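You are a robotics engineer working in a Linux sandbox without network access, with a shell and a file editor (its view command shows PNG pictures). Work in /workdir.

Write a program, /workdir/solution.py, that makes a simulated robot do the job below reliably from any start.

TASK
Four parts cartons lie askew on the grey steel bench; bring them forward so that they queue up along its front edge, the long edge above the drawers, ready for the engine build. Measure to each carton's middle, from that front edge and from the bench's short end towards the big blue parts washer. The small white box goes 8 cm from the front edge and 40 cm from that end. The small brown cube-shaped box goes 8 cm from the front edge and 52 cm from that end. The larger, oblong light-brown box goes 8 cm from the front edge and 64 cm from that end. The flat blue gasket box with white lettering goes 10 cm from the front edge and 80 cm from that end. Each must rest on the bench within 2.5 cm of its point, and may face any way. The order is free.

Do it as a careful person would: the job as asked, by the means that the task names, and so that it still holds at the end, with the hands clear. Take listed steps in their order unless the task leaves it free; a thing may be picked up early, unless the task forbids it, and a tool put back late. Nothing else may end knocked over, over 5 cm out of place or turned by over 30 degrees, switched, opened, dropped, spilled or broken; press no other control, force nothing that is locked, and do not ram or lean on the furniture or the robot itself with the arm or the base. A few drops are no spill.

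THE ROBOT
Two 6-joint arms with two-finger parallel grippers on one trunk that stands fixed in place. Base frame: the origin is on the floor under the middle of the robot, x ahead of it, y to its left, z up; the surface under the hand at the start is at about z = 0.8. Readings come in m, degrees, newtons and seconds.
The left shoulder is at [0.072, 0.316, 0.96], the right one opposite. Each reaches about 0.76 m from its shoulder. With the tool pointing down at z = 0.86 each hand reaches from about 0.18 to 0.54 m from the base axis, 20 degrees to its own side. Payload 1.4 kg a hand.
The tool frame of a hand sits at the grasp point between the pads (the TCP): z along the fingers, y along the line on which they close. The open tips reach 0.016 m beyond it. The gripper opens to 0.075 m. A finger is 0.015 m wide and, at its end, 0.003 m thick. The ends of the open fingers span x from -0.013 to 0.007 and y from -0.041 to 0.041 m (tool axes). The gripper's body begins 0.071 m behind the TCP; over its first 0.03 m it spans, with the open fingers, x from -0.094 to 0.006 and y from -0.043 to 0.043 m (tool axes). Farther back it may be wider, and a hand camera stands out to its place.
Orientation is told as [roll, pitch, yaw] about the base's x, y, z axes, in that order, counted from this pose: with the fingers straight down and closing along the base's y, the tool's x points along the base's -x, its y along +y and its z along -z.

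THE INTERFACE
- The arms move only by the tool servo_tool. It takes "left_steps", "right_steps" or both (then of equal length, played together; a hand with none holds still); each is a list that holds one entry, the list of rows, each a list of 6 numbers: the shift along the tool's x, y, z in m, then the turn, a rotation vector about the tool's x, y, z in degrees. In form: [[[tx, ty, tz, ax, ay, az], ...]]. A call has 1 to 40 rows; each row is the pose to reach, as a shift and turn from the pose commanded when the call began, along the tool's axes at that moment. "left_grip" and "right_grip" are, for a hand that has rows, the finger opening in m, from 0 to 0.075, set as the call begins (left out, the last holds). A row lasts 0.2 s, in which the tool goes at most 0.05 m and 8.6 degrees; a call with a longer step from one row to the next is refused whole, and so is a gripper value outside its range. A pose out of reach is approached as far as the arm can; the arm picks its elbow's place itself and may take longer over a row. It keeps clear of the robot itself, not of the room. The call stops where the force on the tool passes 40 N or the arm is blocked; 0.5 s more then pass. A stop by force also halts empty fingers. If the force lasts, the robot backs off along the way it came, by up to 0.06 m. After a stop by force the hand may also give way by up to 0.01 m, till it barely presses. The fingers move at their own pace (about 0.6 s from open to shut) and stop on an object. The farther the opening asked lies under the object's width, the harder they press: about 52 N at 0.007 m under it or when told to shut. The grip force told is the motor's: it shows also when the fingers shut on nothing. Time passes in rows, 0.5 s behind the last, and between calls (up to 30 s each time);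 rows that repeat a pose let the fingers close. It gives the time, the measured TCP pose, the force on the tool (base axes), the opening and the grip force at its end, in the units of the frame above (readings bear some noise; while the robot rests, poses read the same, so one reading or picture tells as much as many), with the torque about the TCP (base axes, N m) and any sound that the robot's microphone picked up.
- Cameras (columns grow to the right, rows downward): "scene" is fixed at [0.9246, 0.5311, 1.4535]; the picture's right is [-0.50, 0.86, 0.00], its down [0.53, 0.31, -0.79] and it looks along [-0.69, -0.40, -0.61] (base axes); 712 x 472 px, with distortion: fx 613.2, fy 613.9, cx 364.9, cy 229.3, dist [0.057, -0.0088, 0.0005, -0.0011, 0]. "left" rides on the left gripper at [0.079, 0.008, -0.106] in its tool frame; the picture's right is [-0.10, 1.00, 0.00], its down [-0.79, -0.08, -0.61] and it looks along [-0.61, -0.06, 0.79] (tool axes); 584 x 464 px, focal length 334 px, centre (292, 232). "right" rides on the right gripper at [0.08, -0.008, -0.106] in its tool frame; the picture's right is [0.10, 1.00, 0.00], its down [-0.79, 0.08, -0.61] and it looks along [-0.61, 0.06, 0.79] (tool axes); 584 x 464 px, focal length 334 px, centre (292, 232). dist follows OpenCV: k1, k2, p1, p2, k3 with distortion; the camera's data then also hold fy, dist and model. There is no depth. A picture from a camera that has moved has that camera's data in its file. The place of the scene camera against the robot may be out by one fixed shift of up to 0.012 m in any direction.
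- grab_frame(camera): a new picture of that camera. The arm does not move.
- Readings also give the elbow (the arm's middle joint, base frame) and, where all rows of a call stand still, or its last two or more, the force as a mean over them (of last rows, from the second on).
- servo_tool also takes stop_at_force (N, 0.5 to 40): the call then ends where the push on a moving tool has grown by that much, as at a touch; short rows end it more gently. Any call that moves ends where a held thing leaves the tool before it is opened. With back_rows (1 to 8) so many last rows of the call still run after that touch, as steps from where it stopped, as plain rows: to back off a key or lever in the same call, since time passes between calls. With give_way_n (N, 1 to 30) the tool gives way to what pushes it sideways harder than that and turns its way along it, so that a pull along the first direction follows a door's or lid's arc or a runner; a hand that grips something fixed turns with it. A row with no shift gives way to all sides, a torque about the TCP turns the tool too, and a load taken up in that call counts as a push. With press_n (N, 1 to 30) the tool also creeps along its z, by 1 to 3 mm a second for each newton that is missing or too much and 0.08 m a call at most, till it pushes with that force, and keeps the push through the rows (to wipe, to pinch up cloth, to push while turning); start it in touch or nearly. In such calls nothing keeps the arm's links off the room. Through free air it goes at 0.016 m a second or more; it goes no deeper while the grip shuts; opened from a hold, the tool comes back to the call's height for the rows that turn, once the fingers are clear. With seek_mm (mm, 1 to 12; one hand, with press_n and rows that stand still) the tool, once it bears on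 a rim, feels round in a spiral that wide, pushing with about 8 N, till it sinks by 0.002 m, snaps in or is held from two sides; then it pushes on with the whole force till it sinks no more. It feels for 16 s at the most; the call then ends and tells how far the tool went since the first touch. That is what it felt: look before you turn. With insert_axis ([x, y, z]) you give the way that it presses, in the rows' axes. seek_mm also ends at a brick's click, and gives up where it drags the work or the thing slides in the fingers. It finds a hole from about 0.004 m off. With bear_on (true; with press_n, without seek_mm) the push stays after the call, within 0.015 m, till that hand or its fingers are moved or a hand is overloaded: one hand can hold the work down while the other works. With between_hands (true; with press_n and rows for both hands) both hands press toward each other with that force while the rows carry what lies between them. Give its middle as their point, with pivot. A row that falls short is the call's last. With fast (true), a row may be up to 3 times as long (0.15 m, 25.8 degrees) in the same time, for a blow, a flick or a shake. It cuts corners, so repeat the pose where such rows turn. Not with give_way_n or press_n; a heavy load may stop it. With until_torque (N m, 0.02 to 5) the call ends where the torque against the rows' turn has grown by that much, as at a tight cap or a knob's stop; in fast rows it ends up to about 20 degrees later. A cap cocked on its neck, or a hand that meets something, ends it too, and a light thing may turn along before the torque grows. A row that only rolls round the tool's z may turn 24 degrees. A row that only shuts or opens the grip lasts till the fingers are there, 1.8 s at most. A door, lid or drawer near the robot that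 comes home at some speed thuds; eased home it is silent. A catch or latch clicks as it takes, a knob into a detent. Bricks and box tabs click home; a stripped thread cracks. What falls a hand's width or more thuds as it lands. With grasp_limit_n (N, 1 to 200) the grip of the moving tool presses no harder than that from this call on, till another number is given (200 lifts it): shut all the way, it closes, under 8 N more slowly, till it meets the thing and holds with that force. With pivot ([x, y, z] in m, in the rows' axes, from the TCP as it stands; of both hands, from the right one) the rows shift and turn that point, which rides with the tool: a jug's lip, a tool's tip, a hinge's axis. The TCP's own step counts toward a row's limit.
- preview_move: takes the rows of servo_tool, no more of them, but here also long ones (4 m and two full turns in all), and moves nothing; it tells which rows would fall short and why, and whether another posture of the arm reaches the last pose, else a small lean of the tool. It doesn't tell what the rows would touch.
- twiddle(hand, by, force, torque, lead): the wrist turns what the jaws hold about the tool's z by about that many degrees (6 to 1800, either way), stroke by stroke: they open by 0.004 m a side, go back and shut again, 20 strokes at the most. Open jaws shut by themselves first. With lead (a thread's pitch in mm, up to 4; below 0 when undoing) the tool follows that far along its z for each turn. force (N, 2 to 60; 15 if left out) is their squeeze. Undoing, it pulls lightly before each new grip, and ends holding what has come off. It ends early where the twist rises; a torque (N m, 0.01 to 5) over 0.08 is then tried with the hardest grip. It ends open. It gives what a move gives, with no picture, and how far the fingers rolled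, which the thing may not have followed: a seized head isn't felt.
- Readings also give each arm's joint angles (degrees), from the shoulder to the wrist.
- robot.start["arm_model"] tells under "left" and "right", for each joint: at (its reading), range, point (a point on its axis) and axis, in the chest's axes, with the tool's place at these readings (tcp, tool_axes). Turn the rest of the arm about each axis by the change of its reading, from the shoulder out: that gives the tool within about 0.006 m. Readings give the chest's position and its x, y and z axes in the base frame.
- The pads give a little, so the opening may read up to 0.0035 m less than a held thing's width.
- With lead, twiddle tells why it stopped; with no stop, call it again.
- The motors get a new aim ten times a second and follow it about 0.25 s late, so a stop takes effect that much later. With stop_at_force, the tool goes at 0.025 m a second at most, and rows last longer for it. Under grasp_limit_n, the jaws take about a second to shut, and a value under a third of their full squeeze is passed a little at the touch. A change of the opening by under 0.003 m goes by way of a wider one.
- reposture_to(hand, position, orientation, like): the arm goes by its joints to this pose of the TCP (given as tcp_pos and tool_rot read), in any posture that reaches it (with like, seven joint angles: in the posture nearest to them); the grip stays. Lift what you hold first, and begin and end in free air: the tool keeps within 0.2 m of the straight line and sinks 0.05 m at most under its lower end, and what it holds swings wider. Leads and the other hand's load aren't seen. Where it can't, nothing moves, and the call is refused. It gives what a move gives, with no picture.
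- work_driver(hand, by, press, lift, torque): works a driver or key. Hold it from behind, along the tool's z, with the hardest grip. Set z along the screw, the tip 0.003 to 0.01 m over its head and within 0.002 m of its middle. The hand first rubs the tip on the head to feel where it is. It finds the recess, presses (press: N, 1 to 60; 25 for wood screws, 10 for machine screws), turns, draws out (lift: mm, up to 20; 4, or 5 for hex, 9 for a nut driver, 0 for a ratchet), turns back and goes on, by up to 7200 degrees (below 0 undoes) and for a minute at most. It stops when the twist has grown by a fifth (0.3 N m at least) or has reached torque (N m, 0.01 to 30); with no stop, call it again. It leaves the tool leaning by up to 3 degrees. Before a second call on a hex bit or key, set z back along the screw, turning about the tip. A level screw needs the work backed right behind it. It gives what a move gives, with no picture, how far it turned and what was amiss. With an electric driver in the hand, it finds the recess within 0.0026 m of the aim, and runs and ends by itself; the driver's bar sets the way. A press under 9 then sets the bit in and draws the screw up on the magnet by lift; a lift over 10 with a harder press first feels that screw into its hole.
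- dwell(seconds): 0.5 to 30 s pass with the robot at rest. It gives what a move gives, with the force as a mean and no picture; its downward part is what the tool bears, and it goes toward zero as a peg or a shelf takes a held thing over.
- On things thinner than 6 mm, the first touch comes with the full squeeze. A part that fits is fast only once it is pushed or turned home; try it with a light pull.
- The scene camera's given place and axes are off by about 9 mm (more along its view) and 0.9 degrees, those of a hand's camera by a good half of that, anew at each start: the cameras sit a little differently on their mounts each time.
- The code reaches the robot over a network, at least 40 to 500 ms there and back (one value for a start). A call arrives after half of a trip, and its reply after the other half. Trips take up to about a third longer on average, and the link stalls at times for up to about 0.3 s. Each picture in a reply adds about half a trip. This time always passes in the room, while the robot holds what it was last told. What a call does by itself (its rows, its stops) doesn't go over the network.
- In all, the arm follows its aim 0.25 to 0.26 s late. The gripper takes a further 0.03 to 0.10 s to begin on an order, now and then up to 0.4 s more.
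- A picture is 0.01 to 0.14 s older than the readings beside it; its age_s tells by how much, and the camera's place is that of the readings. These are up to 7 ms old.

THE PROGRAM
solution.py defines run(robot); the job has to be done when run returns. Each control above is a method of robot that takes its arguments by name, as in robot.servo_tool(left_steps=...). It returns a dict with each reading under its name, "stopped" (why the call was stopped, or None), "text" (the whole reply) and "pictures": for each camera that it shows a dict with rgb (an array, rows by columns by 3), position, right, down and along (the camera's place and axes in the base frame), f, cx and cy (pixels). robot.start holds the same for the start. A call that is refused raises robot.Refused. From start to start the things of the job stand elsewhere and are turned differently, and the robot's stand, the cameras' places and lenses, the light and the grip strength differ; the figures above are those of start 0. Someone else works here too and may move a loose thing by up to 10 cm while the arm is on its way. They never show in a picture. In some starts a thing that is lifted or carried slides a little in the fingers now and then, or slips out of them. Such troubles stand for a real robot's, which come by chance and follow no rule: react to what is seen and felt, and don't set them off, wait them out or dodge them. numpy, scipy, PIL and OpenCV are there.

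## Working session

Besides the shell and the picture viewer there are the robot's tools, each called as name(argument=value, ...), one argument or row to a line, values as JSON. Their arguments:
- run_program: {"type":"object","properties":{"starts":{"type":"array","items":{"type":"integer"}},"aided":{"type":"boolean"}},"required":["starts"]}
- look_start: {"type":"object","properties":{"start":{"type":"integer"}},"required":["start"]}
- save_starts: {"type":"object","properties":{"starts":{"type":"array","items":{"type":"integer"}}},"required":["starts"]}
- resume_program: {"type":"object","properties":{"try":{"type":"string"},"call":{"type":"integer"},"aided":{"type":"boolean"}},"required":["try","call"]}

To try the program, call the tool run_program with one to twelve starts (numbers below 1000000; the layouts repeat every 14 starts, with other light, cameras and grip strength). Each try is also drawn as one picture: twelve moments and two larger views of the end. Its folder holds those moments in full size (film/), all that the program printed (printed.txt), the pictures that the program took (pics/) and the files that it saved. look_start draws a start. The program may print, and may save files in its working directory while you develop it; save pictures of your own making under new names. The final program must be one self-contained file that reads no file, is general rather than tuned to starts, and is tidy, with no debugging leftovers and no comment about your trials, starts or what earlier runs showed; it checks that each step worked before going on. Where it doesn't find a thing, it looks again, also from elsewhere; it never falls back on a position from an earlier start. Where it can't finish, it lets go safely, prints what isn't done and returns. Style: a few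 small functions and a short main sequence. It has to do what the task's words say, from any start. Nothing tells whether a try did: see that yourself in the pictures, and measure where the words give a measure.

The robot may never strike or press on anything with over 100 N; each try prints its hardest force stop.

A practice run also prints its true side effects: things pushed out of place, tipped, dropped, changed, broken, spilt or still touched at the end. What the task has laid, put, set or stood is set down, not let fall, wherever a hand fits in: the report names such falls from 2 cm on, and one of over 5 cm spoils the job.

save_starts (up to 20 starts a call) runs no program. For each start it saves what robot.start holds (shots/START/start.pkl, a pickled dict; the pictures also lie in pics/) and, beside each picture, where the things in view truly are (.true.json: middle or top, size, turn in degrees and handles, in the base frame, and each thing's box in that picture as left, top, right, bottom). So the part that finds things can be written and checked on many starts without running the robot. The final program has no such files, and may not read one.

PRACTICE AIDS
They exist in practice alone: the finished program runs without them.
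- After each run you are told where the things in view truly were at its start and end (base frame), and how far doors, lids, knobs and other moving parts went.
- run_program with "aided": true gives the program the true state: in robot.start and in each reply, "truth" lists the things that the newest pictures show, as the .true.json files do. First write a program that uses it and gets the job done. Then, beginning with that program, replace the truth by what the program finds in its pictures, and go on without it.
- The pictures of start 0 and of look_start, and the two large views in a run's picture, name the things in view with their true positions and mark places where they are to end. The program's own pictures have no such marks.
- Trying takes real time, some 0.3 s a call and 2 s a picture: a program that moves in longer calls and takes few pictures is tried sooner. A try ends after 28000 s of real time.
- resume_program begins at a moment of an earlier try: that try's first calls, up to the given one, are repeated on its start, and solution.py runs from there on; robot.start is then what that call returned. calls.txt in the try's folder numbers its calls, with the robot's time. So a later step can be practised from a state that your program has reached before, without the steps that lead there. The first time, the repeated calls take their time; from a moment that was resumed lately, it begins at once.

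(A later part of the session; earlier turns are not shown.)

View /workdir/runs/022_start42002/film.png

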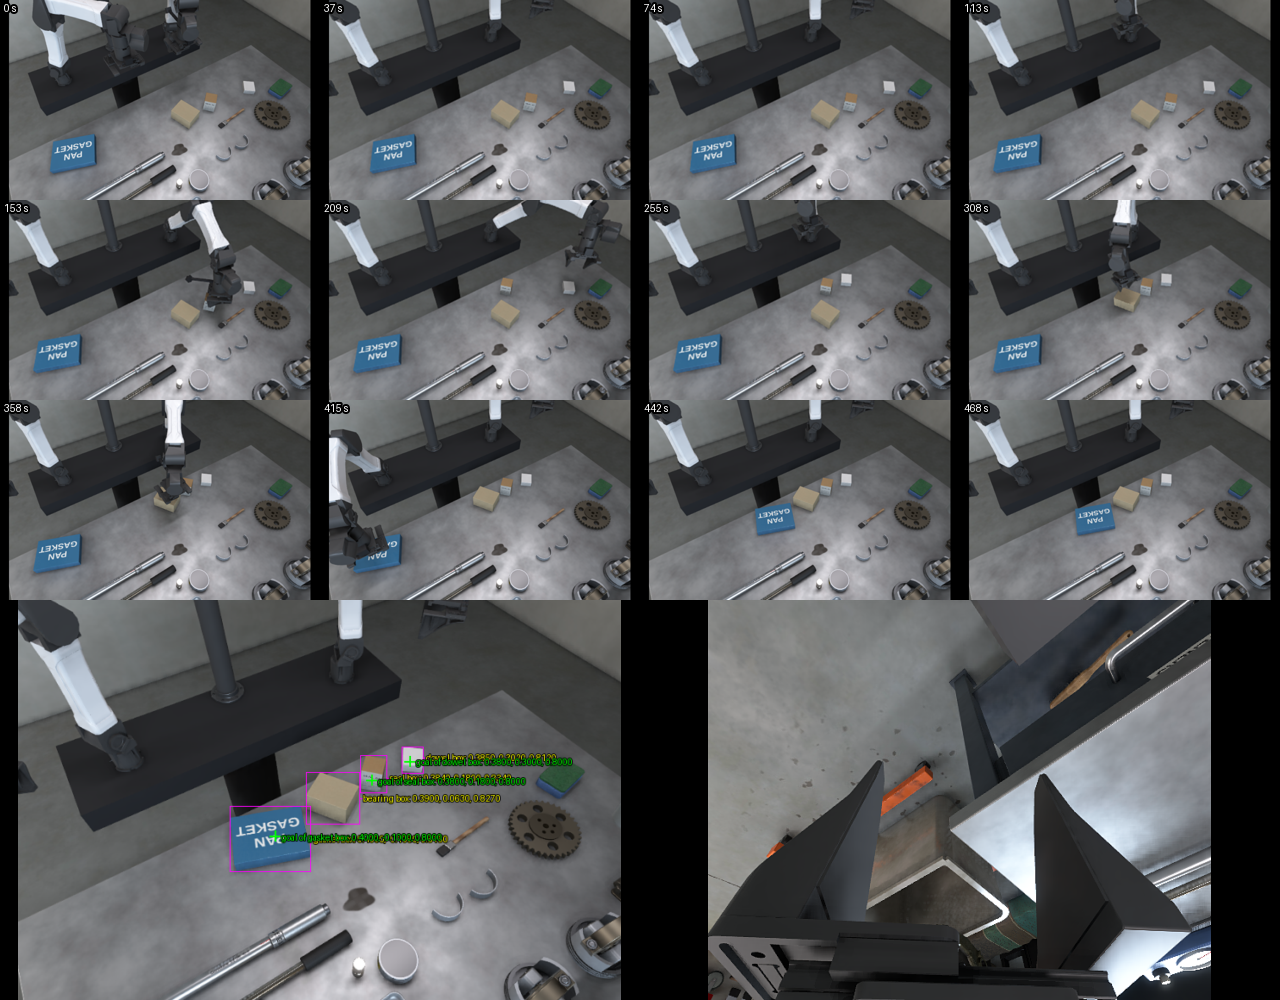

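run_program(
  starts=[182012,196013,210009,224006,238011,252000,266007,280002,294012,308013,322005,336010],
)

```text
start 182012: the program ran to its end; ended at 400 s after 196 calls; force stops 0; side effects: none; picture: runs/023_start182012/film.png
truly, at the start (base frame, m): dowel box middle [0.549, 0.412, 0.812], turned -139.0 degrees; assembly bench top [0.71, 0.04, 0.8], turned -90.0 degrees; seal box middle [0.553, 0.199, 0.834], turned -103.0 degrees; bearing box middle [0.54, 0.046, 0.827], turned -70.0 degrees; gasket box middle [0.479, -0.397, 0.815], turned -110.0 degrees; torque setting grip middle [0.657, -0.149, 0.815], turned to 200.0 degrees (shut 0.0, open 300.0)
truly, at the end (base frame, m): dowel box middle [0.436, 0.302, 0.812], turned -140.0 degrees; assembly bench top [0.71, 0.04, 0.8], turned -90.0 degrees; seal box middle [0.437, 0.187, 0.834], turned -116.0 degrees; bearing box middle [0.438, 0.066, 0.827], turned -39.0 degrees; gasket box middle [0.451, -0.102, 0.815], turned -110.0 degrees
truly, parts that move: torque setting grip turns from 0 (shut) to 300 (open) degrees: 200 at the start, 200 to 200 on the way, 200 at the end; fastener drawer slides from 0 (shut) to 360 (open) mm: 0 at the start, 0 to 0 on the way, 0 at the end; tester reset button slides from 0 (shut) to 4 (open) mm: -0 at the start, -0 to -0 on the way, -0 at the end; gasket drawer slides from 0 (shut) to 360 (open) mm: 0 at the start, 0 to 0 on the way, 0 at the end; number 2 connecting rod turns from -28 (shut) to 28 (open) degrees: 28 at the start, 28 to 28 on the way, 28 at the end; number 1 connecting rod turns from -28 (shut) to 28 (open) degrees: 28 at the start, 28 to 28 on the way, 28 at the end
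While moving the brown cube: it is not where it was seen
Done: the blue gasket box was last seen 0.3 cm from its point
Done: the light-brown box was last seen 0.9 cm from its point
Done: the brown cube was last seen 0.8 cm from its point
Done: the white box was last seen 0.5 cm from its point

start 196013: the program ran to its end; ended at 276 s after 130 calls; force stops 0; side effects: none; picture: runs/023_start196013/film.png
truly, at the start (base frame, m): dowel box middle [0.527, 0.315, 0.812], turned 20.0 degrees; assembly bench top [0.66, 0.04, 0.8], turned -90.0 degrees; seal box middle [0.51, 0.225, 0.834], turned 115.0 degrees; bearing box middle [0.536, -0.009, 0.827], turned -70.0 degrees; gasket box middle [0.443, -0.321, 0.815], turned -110.0 degrees; torque setting grip middle [0.607, -0.149, 0.815], turned to 200.0 degrees (shut 0.0, open 300.0); fastener drawer middle [0.491, -0.245, 0.682], slid to 0.0 (shut 0.0, open 0.36); sponge middle [0.62, 0.56, 0.816]
truly, at the end (base frame, m): dowel box middle [0.387, 0.298, 0.812], turned 20.0 degrees; assembly bench top [0.66, 0.04, 0.8], turned -90.0 degrees; seal box middle [0.383, 0.171, 0.834], turned 115.0 degrees; bearing box middle [0.386, 0.057, 0.827], turned -35.0 degrees; gasket box middle [0.404, -0.11, 0.815], turned -108.0 degrees
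truly, parts that move: torque setting grip turns from 0 (shut) to 300 (open) degrees: 200 at the start, 200 to 200 on the way, 200 at the end; fastener drawer slides from 0 (shut) to 360 (open) mm: 0 at the start, 0 to 0 on the way, 0 at the end; gasket drawer slides from 0 (shut) to 360 (open) mm: 0 at the start, 0 to 0 on the way, 0 at the end; number 2 connecting rod turns from -28 (shut) to 28 (open) degrees: 28 at the start, 28 to 28 on the way, 28 at the end; tester reset button slides from 0 (shut) to 4 (open) mm: -0 at the start, -0 to -0 on the way, -0 at the end
While moving the blue gasket box: it is not where it was seen
Done: the blue gasket box was last seen 0.9 cm from its point
Done: the light-brown box was last seen 0.4 cm from its point
Done: the brown cube was last seen 0.7 cm from its point
Done: the white box was last seen 0.5 cm from its point

start 210009: the program ran to its end; ended at 301 s after 143 calls; force stops 0; side effects: none; picture: runs/023_start210009/film.png
truly, at the start (base frame, m): dowel box middle [0.574, 0.346, 0.812], turned -174.0 degrees; assembly bench top [0.71, -0.01, 0.8], turned -90.0 degrees; seal box middle [0.584, 0.227, 0.834], turned -25.0 degrees; bearing box middle [0.562, 0.071, 0.827], turned -70.0 degrees; gasket box middle [0.477, -0.275, 0.815], turned -110.0 degrees
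truly, at the end (base frame, m): dowel box middle [0.433, 0.249, 0.812], turned -173.0 degrees; assembly bench top [0.71, -0.01, 0.8], turned -90.0 degrees; seal box middle [0.434, 0.131, 0.834], turned -25.0 degrees; bearing box middle [0.439, 0.012, 0.827], turned -64.0 degrees; gasket box middle [0.452, -0.147, 0.815], turned -109.0 degrees
truly, parts that move: torque setting grip turns from 0 (shut) to 300 (open) degrees: 200 at the start, 200 to 200 on the way, 200 at the end; fastener drawer slides from 0 (shut) to 360 (open) mm: 0 at the start, 0 to 0 on the way, 0 at the end; gasket drawer slides from 0 (shut) to 360 (open) mm: 0 at the start, 0 to 0 on the way, 0 at the end; number 2 connecting rod turns from -28 (shut) to 28 (open) degrees: 28 at the start, 28 to 28 on the way, 28 at the end; number 1 connecting rod turns from -28 (shut) to 28 (open) degrees: 28 at the start, 28 to 28 on the way, 28 at the end
While moving the light-brown box: it is not where it was seen
Done: the blue gasket box was last seen 0.3 cm from its point
Done: the light-brown box was last seen 0.9 cm from its point
Done: the brown cube was last seen 0.3 cm from its point
Done: the white box was last seen 0.1 cm from its point

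start 224006: the program ran to its end; ended at 216 s after 114 calls; force stops 0; side effects: none; picture: runs/023_start224006/film.png
truly, at the start (base frame, m): dowel box middle [0.567, 0.269, 0.812], turned 163.0 degrees; assembly bench top [0.71, -0.01, 0.8], turned -90.0 degrees; seal box middle [0.548, 0.175, 0.834], turned 44.0 degrees; bearing box middle [0.537, -0.048, 0.827], turned -70.0 degrees; gasket box middle [0.481, -0.362, 0.815], turned -110.0 degrees
truly, at the end (base frame, m): dowel box middle [0.434, 0.25, 0.812], turned 163.0 degrees; assembly bench top [0.71, -0.01, 0.8], turned -90.0 degrees; seal box middle [0.439, 0.131, 0.834], turned 44.0 degrees; bearing box middle [0.436, 0.008, 0.827], turned -77.0 degrees; gasket box middle [0.454, -0.156, 0.815], turned -110.0 degrees
truly, parts that move: gasket drawer slides from 0 (shut) to 360 (open) mm: 0 at the start, 0 to 0 on the way, 0 at the end; torque setting grip turns from 0 (shut) to 300 (open) degrees: 200 at the start, 200 to 200 on the way, 200 at the end; fastener drawer slides from 0 (shut) to 360 (open) mm: 0 at the start, 0 to 0 on the way, 0 at the end; number 2 connecting rod turns from -28 (shut) to 28 (open) degrees: 28 at the start, 28 to 28 on the way, 28 at the end; tester reset button slides from 0 (shut) to 4 (open) mm: -0 at the start, -0 to -0 on the way, -0 at the end
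Done: the blue gasket box was last seen 0.6 cm from its point
Done: the light-brown box was last seen 0.5 cm from its point
Done: the brown cube was last seen 0.8 cm from its point
Done: the white box was last seen 0.2 cm from its point

start 238011: the program ran to its end; ended at 296 s after 152 calls; force stops 0; side effects: none; picture: runs/023_start238011/film.png
truly, at the start (base frame, m): dowel box middle [0.513, 0.419, 0.812], turned -107.0 degrees; assembly bench top [0.66, 0.04, 0.8], turned -90.0 degrees; seal box middle [0.537, 0.233, 0.834], turned -107.0 degrees; bearing box middle [0.532, 0.108, 0.827], turned -70.0 degrees; gasket box middle [0.435, -0.359, 0.815], turned -110.0 degrees; torque setting grip middle [0.607, -0.149, 0.815], turned to 200.0 degrees (shut 0.0, open 300.0); fastener drawer middle [0.491, -0.245, 0.682], slid to 0.0 (shut 0.0, open 0.36); sponge middle [0.62, 0.56, 0.816]
truly, at the end (base frame, m): dowel box middle [0.385, 0.301, 0.812], turned -106.0 degrees; assembly bench top [0.66, 0.04, 0.8], turned -90.0 degrees; seal box middle [0.383, 0.18, 0.834], turned -108.0 degrees; bearing box middle [0.393, 0.066, 0.827], turned -48.0 degrees; gasket box middle [0.4, -0.093, 0.815], turned -109.0 degrees
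truly, parts that move: torque setting grip turns from 0 (shut) to 300 (open) degrees: 200 at the start, 200 to 200 on the way, 200 at the end; fastener drawer slides from 0 (shut) to 360 (open) mm: 0 at the start, 0 to 0 on the way, 0 at the end; gasket drawer slides from 0 (shut) to 360 (open) mm: 0 at the start, 0 to 0 on the way, 0 at the end; number 1 connecting rod turns from -28 (shut) to 28 (open) degrees: 28 at the start, 28 to 28 on the way, 28 at the end
While moving the white box: it is not where it was seen
Done: the blue gasket box was last seen 0.6 cm from its point
Done: the light-brown box was last seen 1.3 cm from its point
Done: the brown cube was last seen 0.2 cm from its point
Done: the white box was last seen 0.3 cm from its point

start 252000: the program ran to its end; ended at 268 s after 139 calls; force stops 0; side effects: none; picture: runs/023_start252000/film.png
truly, at the start (base frame, m): dowel box middle [0.459, 0.385, 0.812], turned 130.0 degrees; assembly bench top [0.61, 0.09, 0.8], turned -90.0 degrees; seal box middle [0.49, 0.274, 0.834], turned 130.0 degrees; bearing box middle [0.484, 0.097, 0.827], turned -70.0 degrees; gasket box middle [0.39, -0.182, 0.815], turned -110.0 degrees; torque wrench middle [0.553, -0.337, 0.818], turned 89.0 degrees; breaker bar middle [0.625, -0.266, 0.818], turned 90.0 degrees; socket middle [0.55, -0.49, 0.845], turned 89.0 degrees; torque setting grip middle [0.557, -0.099, 0.815], turned to 200.0 degrees (shut 0.0, open 300.0); socket middle [0.625, -0.49, 0.844], turned 90.0 degrees; socket middle [0.695, -0.22, 0.82], turned -90.0 degrees; socket middle [0.695, -0.17, 0.82], turned -90.0 degrees; new valve lifter middle [0.685, -0.05, 0.824], turned -90.0 degrees; sponge middle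 [0.57, 0.61, 0.816]; gasket drawer middle [0.441, 0.375, 0.682], slid to 0.0 (shut 0.0, open 0.36)
truly, at the end (base frame, m): dowel box middle [0.336, 0.35, 0.812], turned 130.0 degrees; assembly bench top [0.61, 0.09, 0.8], turned -90.0 degrees; seal box middle [0.332, 0.229, 0.834], turned 130.0 degrees; bearing box middle [0.335, 0.11, 0.827], turned -44.0 degrees; gasket box middle [0.351, -0.048, 0.815], turned -110.0 degrees; socket middle [0.55, -0.49, 0.845], turned 89.0 degrees
truly, parts that move: torque setting grip turns from 0 (shut) to 300 (open) degrees: 200 at the start, 200 to 200 on the way, 200 at the end; gasket drawer slides from 0 (shut) to 360 (open) mm: 0 at the start, 0 to 0 on the way, 0 at the end; fastener drawer slides from 0 (shut) to 360 (open) mm: 0 at the start, 0 to 0 on the way, 0 at the end; number 2 connecting rod turns from -28 (shut) to 28 (open) degrees: 28 at the start, 28 to 28 on the way, 28 at the end; number 1 connecting rod turns from -28 (shut) to 28 (open) degrees: 28 at the start, 28 to 28 on the way, 28 at the end
While moving the white box: stopped in row 6 (left hand): the held thing left the tool; the commanded pose is now the measured one
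Done: the blue gasket box was last seen 0.2 cm from its point
Done: the light-brown box was last seen 0.4 cm from its point
Done: the brown cube was last seen 0.0 cm from its point
Done: the white box was last seen 0.4 cm from its point

start 266007: the program ran to its end; ended at 246 s after 123 calls; force stops 0; side effects: none; picture: runs/023_start266007/film.png
truly, at the start (base frame, m): dowel box middle [0.486, 0.502, 0.812], turned 134.0 degrees; assembly bench top [0.61, 0.09, 0.8], turned -90.0 degrees; seal box middle [0.481, 0.255, 0.834], turned 126.0 degrees; bearing box middle [0.45, 0.151, 0.827], turned -70.0 degrees; gasket box middle [0.372, -0.167, 0.815], turned -110.0 degrees; torque setting grip middle [0.557, -0.099, 0.815], turned to 200.0 degrees (shut 0.0, open 300.0); fastener drawer middle [0.441, -0.195, 0.682], slid to 0.0 (shut 0.0, open 0.36); gasket drawer middle [0.441, 0.375, 0.682], slid to 0.0 (shut 0.0, open 0.36); sponge middle [0.57, 0.61, 0.816]
truly, at the end (base frame, m): dowel box middle [0.332, 0.356, 0.812], turned 134.0 degrees; assembly bench top [0.61, 0.09, 0.8], turned -90.0 degrees; seal box middle [0.338, 0.235, 0.834], turned 124.0 degrees; bearing box middle [0.339, 0.114, 0.827], turned -59.0 degrees; gasket box middle [0.353, -0.048, 0.815], turned -110.0 degrees; socket middle [0.55, -0.49, 0.845], turned 89.0 degrees
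truly, parts that move: torque setting grip turns from 0 (shut) to 300 (open) degrees: 200 at the start, 200 to 200 on the way, 200 at the end; fastener drawer slides from 0 (shut) to 360 (open) mm: 0 at the start, 0 to 0 on the way, 0 at the end; gasket drawer slides from 0 (shut) to 360 (open) mm: 0 at the start, 0 to 0 on the way, 0 at the end; number 1 connecting rod turns from -28 (shut) to 28 (open) degrees: 28 at the start, 28 to 28 on the way, 28 at the end
While moving the brown cube: it is not where it was seen
Done: the blue gasket box was last seen 0.2 cm from its point
Done: the light-brown box was last seen 0.9 cm from its point
Done: the brown cube was last seen 0.8 cm from its point
Done: the white box was last seen 0.6 cm from its point

start 280002: the program ran to its end; ended at 301 s after 143 calls; force stops 0; side effects: none; picture: runs/023_start280002/film.png
truly, at the start (base frame, m): dowel box middle [0.534, 0.444, 0.812], turned -129.0 degrees; assembly bench top [0.66, 0.04, 0.8], turned -90.0 degrees; seal box middle [0.515, 0.218, 0.834], turned 133.0 degrees; bearing box middle [0.505, 0.088, 0.827], turned -70.0 degrees; gasket box middle [0.415, -0.381, 0.815], turned -110.0 degrees; torque setting grip middle [0.607, -0.149, 0.815], turned to 200.0 degrees (shut 0.0, open 300.0); paste brush middle [0.62, 0.262, 0.805], turned -85.0 degrees; gasket drawer middle [0.491, 0.325, 0.682], slid to 0.0 (shut 0.0, open 0.36); fastener drawer middle [0.491, -0.245, 0.682], slid to 0.0 (shut 0.0, open 0.36)
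truly, at the end (base frame, m): dowel box middle [0.383, 0.303, 0.812], turned -129.0 degrees; assembly bench top [0.66, 0.04, 0.8], turned -90.0 degrees; seal box middle [0.384, 0.181, 0.834], turned 133.0 degrees; bearing box middle [0.387, 0.061, 0.827], turned -60.0 degrees; gasket box middle [0.399, -0.105, 0.815], turned -109.0 degrees
truly, parts that move: torque setting grip turns from 0 (shut) to 300 (open) degrees: 200 at the start, 200 to 200 on the way, 200 at the end; gasket drawer slides from 0 (shut) to 360 (open) mm: 0 at the start, 0 to 0 on the way, 0 at the end; fastener drawer slides from 0 (shut) to 360 (open) mm: 0 at the start, 0 to 0 on the way, 0 at the end; number 2 connecting rod turns from -28 (shut) to 28 (open) degrees: 28 at the start, 28 to 28 on the way, 28 at the end
Done: the blue gasket box was last seen 0.6 cm from its point
Done: the light-brown box was last seen 0.6 cm from its point
Done: the brown cube was last seen 0.3 cm from its point
Done: the white box was last seen 0.5 cm from its point

start 294012: the program ran to its end; ended at 241 s after 122 calls; force stops 0; side effects: none; picture: runs/023_start294012/film.png
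truly, at the start (base frame, m): dowel box middle [0.549, 0.412, 0.812], turned -139.0 degrees; assembly bench top [0.71, 0.04, 0.8], turned -90.0 degrees; seal box middle [0.553, 0.199, 0.834], turned -103.0 degrees; bearing box middle [0.54, 0.046, 0.827], turned -70.0 degrees; gasket box middle [0.479, -0.397, 0.815], turned -110.0 degrees; torque setting grip middle [0.657, -0.149, 0.815], turned to 200.0 degrees (shut 0.0, open 300.0)
truly, at the end (base frame, m): dowel box middle [0.436, 0.303, 0.812], turned -139.0 degrees; assembly bench top [0.71, 0.04, 0.8], turned -90.0 degrees; seal box middle [0.438, 0.181, 0.834], turned -103.0 degrees; bearing box middle [0.437, 0.062, 0.827], turned -50.0 degrees; gasket box middle [0.452, -0.101, 0.815], turned -109.0 degrees
truly, parts that move: torque setting grip turns from 0 (shut) to 300 (open) degrees: 200 at the start, 200 to 200 on the way, 200 at the end; gasket drawer slides from 0 (shut) to 360 (open) mm: 0 at the start, 0 to 0 on the way, 0 at the end; fastener drawer slides from 0 (shut) to 360 (open) mm: 0 at the start, 0 to 0 on the way, 0 at the end; tester reset button slides from 0 (shut) to 4 (open) mm: -0 at the start, -0 to -0 on the way, -0 at the end; number 2 connecting rod turns from -28 (shut) to 28 (open) degrees: 28 at the start, 28 to 28 on the way, 28 at the end; number 1 connecting rod turns from -28 (shut) to 28 (open) degrees: 28 at the start, 28 to 28 on the way, 28 at the end
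Done: the blue gasket box was last seen 0.2 cm from its point
Done: the light-brown box was last seen 0.6 cm from its point
Done: the brown cube was last seen 0.6 cm from its point
Done: the white box was last seen 0.6 cm from its point

start 308013: the program ran to its end; ended at 225 s after 116 calls; force stops 0; side effects: none; picture: runs/023_start308013/film.png
truly, at the start (base frame, m): dowel box middle [0.527, 0.315, 0.812], turned 20.0 degrees; assembly bench top [0.66, 0.04, 0.8], turned -90.0 degrees; seal box middle [0.51, 0.225, 0.834], turned 115.0 degrees; bearing box middle [0.536, -0.009, 0.827], turned -70.0 degrees; gasket box middle [0.443, -0.321, 0.815], turned -110.0 degrees; torque setting grip middle [0.607, -0.149, 0.815], turned to 200.0 degrees (shut 0.0, open 300.0); fastener drawer middle [0.491, -0.245, 0.682], slid to 0.0 (shut 0.0, open 0.36); sponge middle [0.62, 0.56, 0.816]
truly, at the end (base frame, m): dowel box middle [0.387, 0.295, 0.812], turned 21.0 degrees; assembly bench top [0.66, 0.04, 0.8], turned -90.0 degrees; seal box middle [0.384, 0.171, 0.834], turned 115.0 degrees; bearing box middle [0.385, 0.057, 0.827], turned -28.0 degrees; gasket box middle [0.403, -0.107, 0.815], turned -109.0 degrees
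truly, parts that move: torque setting grip turns from 0 (shut) to 300 (open) degrees: 200 at the start, 200 to 200 on the way, 200 at the end; fastener drawer slides from 0 (shut) to 360 (open) mm: 0 at the start, 0 to 0 on the way, 0 at the end; gasket drawer slides from 0 (shut) to 360 (open) mm: 0 at the start, 0 to 0 on the way, 0 at the end; number 2 connecting rod turns from -28 (shut) to 28 (open) degrees: 28 at the start, 28 to 28 on the way, 28 at the end; tester reset button slides from 0 (shut) to 4 (open) mm: -0 at the start, -0 to -0 on the way, -0 at the end
Done: the blue gasket box was last seen 0.5 cm from its point
Done: the light-brown box was last seen 0.4 cm from its point
Done: the brown cube was last seen 0.7 cm from its point
Done: the white box was last seen 0.6 cm from its point

start 322005: the program ran to its end; ended at 333 s after 163 calls; force stops 0; side effects: none; picture: runs/023_start322005/film.png
truly, at the start (base frame, m): dowel box middle [0.454, 0.261, 0.812], turned 46.0 degrees; assembly bench top [0.61, -0.01, 0.8], turned -90.0 degrees; seal box middle [0.477, 0.16, 0.834], turned 74.0 degrees; bearing box middle [0.455, 0.063, 0.827], turned -70.0 degrees; gasket box middle [0.372, -0.393, 0.815], turned -110.0 degrees; torque setting grip middle [0.557, -0.199, 0.815], turned to 200.0 degrees (shut 0.0, open 300.0); sponge middle [0.57, 0.51, 0.816]; fastener drawer middle [0.441, -0.295, 0.682], slid to 0.0 (shut 0.0, open 0.36); gasket drawer middle [0.441, 0.275, 0.682], slid to 0.0 (shut 0.0, open 0.36)
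truly, at the end (base frame, m): dowel box middle [0.334, 0.247, 0.812], turned 46.0 degrees; assembly bench top [0.61, -0.01, 0.8], turned -90.0 degrees; seal box middle [0.334, 0.13, 0.834], turned 75.0 degrees; bearing box middle [0.341, 0.012, 0.827], turned -55.0 degrees; gasket box middle [0.353, -0.145, 0.815], turned -110.0 degrees
truly, parts that move: torque setting grip turns from 0 (shut) to 300 (open) degrees: 200 at the start, 200 to 200 on the way, 200 at the end; fastener drawer slides from 0 (shut) to 360 (open) mm: 0 at the start, 0 to 0 on the way, 0 at the end; gasket drawer slides from 0 (shut) to 360 (open) mm: 0 at the start, 0 to 0 on the way, 0 at the end; tester reset button slides from 0 (shut) to 4 (open) mm: -0 at the start, -0 to -0 on the way, -0 at the end; number 2 connecting rod turns from -28 (shut) to 28 (open) degrees: 28 at the start, 28 to 28 on the way, 28 at the end; number 1 connecting rod turns from -28 (shut) to 28 (open) degrees: 28 at the start, 28 to 28 on the way, 28 at the end
Done: the blue gasket box was last seen 0.7 cm from its point
Done: the light-brown box was last seen 1.1 cm from its point
Done: the brown cube was last seen 0.3 cm from its point
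Done: the white box was last seen 0.3 cm from its point

start 336010: the program ran to its end; ended at 259 s after 133 calls; force stops 0; side effects: none; picture: runs/023_start336010/film.png
truly, at the start (base frame, m): dowel box middle [0.538, 0.417, 0.812], turned -118.0 degrees; assembly bench top [0.66, 0.04, 0.8], turned -90.0 degrees; seal box middle [0.505, 0.205, 0.834], turned 133.0 degrees; bearing box middle [0.535, 0.099, 0.827], turned -70.0 degrees; gasket box middle [0.421, -0.334, 0.815], turned -110.0 degrees; torque setting grip middle [0.607, -0.149, 0.815], turned to 200.0 degrees (shut 0.0, open 300.0); fastener drawer middle [0.491, -0.245, 0.682], slid to 0.0 (shut 0.0, open 0.36); sponge middle [0.62, 0.56, 0.816]
truly, at the end (base frame, m): dowel box middle [0.385, 0.299, 0.812], turned -118.0 degrees; assembly bench top [0.66, 0.04, 0.8], turned -90.0 degrees; seal box middle [0.387, 0.178, 0.834], turned 133.0 degrees; bearing box middle [0.389, 0.062, 0.827], turned -53.0 degrees; gasket box middle [0.403, -0.104, 0.815], turned -106.0 degrees
truly, parts that move: torque setting grip turns from 0 (shut) to 300 (open) degrees: 200 at the start, 200 to 200 on the way, 200 at the end; fastener drawer slides from 0 (shut) to 360 (open) mm: 0 at the start, 0 to 0 on the way, 0 at the end; tester reset button slides from 0 (shut) to 4 (open) mm: -0 at the start, -0 to -0 on the way, -0 at the end; gasket drawer slides from 0 (shut) to 360 (open) mm: 0 at the start, 0 to 0 on the way, 0 at the end; number 2 connecting rod turns from -28 (shut) to 28 (open) degrees: 28 at the start, 28 to 28 on the way, 28 at the end; number 1 connecting rod turns from -28 (shut) to 28 (open) degrees: 28 at the start, 28 to 28 on the way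, 28 at the end
While moving the blue gasket box: it is not where it was seen
Done: the blue gasket box was last seen 0.3 cm from its point
Done: the light-brown box was last seen 0.7 cm from its point
Done: the brown cube was last seen 0.6 cm from its point
Done: the white box was last seen 0.4 cm from its point
```

```bash
cd /workdir && cat > err23.py <<'E'
import numpy as np
D={182012:((.71,.04),[(.436,.302),(.437,.187),(.438,.066),(.451,-.102)]),
196013:((.66,.04),[(.387,.298),(.383,.171),(.386,.057),(.404,-.11)]),
210009:((.71,-.01),[(.433,.249),(.434,.131),(.439,.012),(.452,-.147)]),
224006:((.71,-.01),[(.434,.25),(.439,.131),(.436,.008),(.454,-.156)]),
238011:((.66,.04),[(.385,.301),(.383,.18),(.393,.066),(.4,-.093)]),
252000:((.61,.09),[(.336,.35),(.332,.229),(.335,.11),(.351,-.048)]),
266007:((.61,.09),[(.332,.356),(.338,.235),(.339,.114),(.353,-.048)]),
280002:((.66,.04),[(.383,.303),(.384,.181),(.387,.061),(.399,-.105)]),
294012:((.71,.04),[(.436,.303),(.438,.181),(.437,.062),(.452,-.101)]),
308013:((.66,.04),[(.387,.295),(.384,.171),(.385,.057),(.403,-.107)]),
322005:((.61,-.01),[(.334,.247),(.334,.13),(.341,.012),(.353,-.145)]),
336010:((.66,.04),[(.385,.299),(.387,.178),(.389,.062),(.403,-.104)])}
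S=[(.08,.4),(.08,.52),(.08,.64),(.1,.8)]
for k,(t,p) in D.items():
    print(k,[float(round(100*np.hypot(q[0]-(t[0]-.36+s[0]),q[1]-(t[1]+.66-s[1])),1)) for q,s in zip(p,S)])
E
python err23.py; cmp solution.py runs/023_start252000/solution.py && echo same; grep -l "not where it was seen" runs/02[123]_*/printed.txt | wc -l; grep -h "While" runs/02[123]_*/printed.txt | sort | uniq -c; grep -nE "open\(|pickle|truth|import os|start [0-9]" solution.py
```

```text
182012 [0.6, 1.0, 1.0, 0.2]
196013 [0.7, 0.9, 0.7, 1.1]
210009 [0.3, 0.4, 0.9, 0.4]
224006 [0.4, 0.9, 0.6, 0.7]
238011 [0.5, 0.3, 1.4, 0.7]
252000 [0.6, 0.2, 0.5, 0.2]
266007 [0.6, 0.9, 1.0, 0.4]
280002 [0.4, 0.4, 0.7, 0.5]
294012 [0.7, 0.8, 0.7, 0.2]
308013 [0.9, 1.0, 0.6, 0.8]
322005 [0.5, 0.4, 1.1, 0.6]
336010 [0.5, 0.7, 0.9, 0.5]
same
13
      4 While moving the blue gasket box: it is not where it was seen
      3 While moving the brown cube: it is not where it was seen
      2 While moving the light-brown box: it is not where it was seen
      4 While moving the white box: it is not where it was seen
      1 While moving the white box: stopped in row 6 (left hand): the held thing left the tool; the commanded pose is now the measured one
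```

View /workdir/runs/023_start252000/film.png

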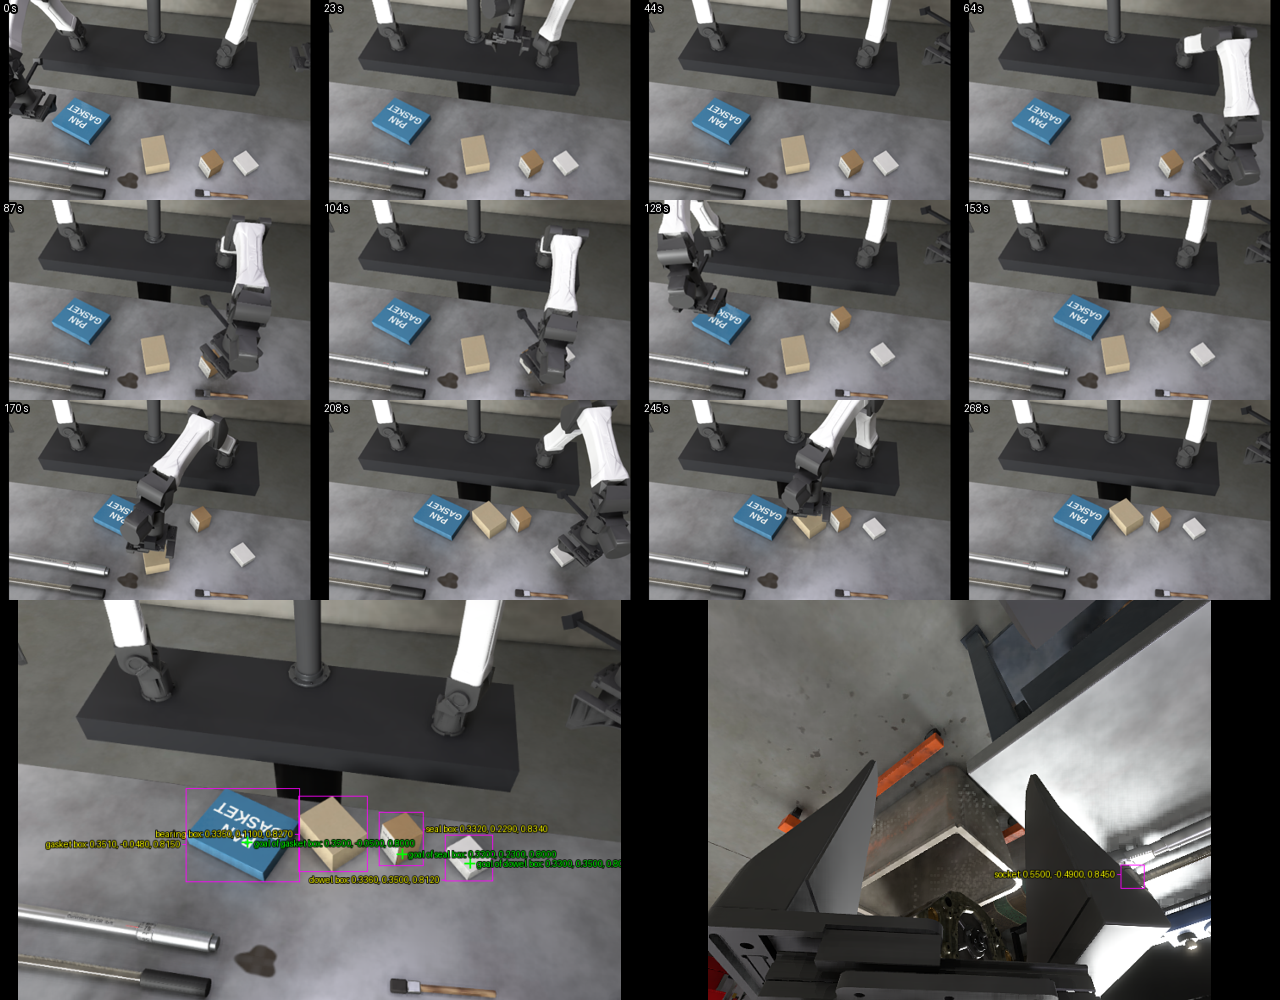

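View /workdir/runs/023_start182012/film.png

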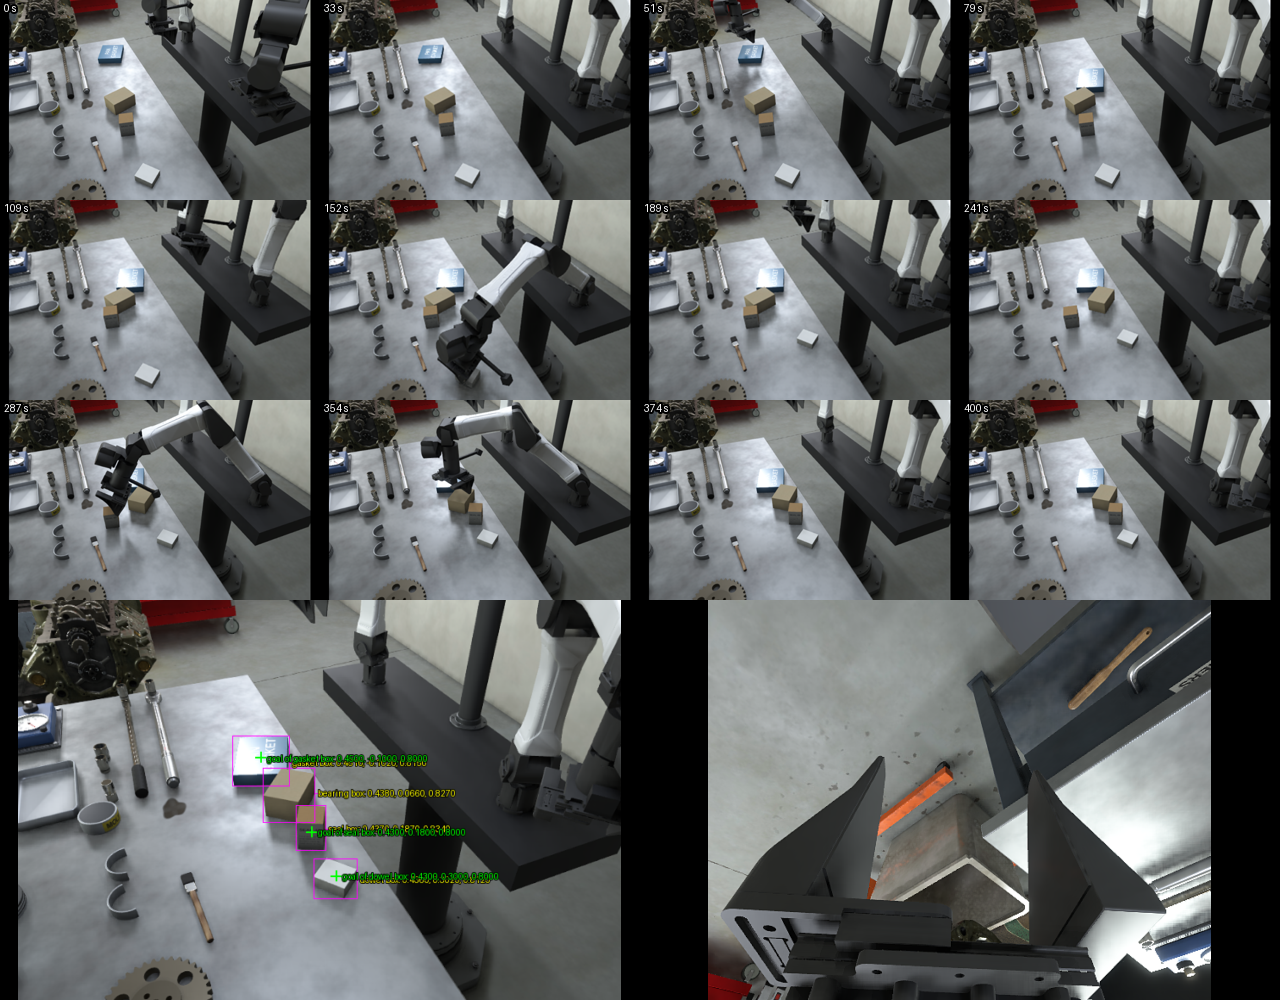

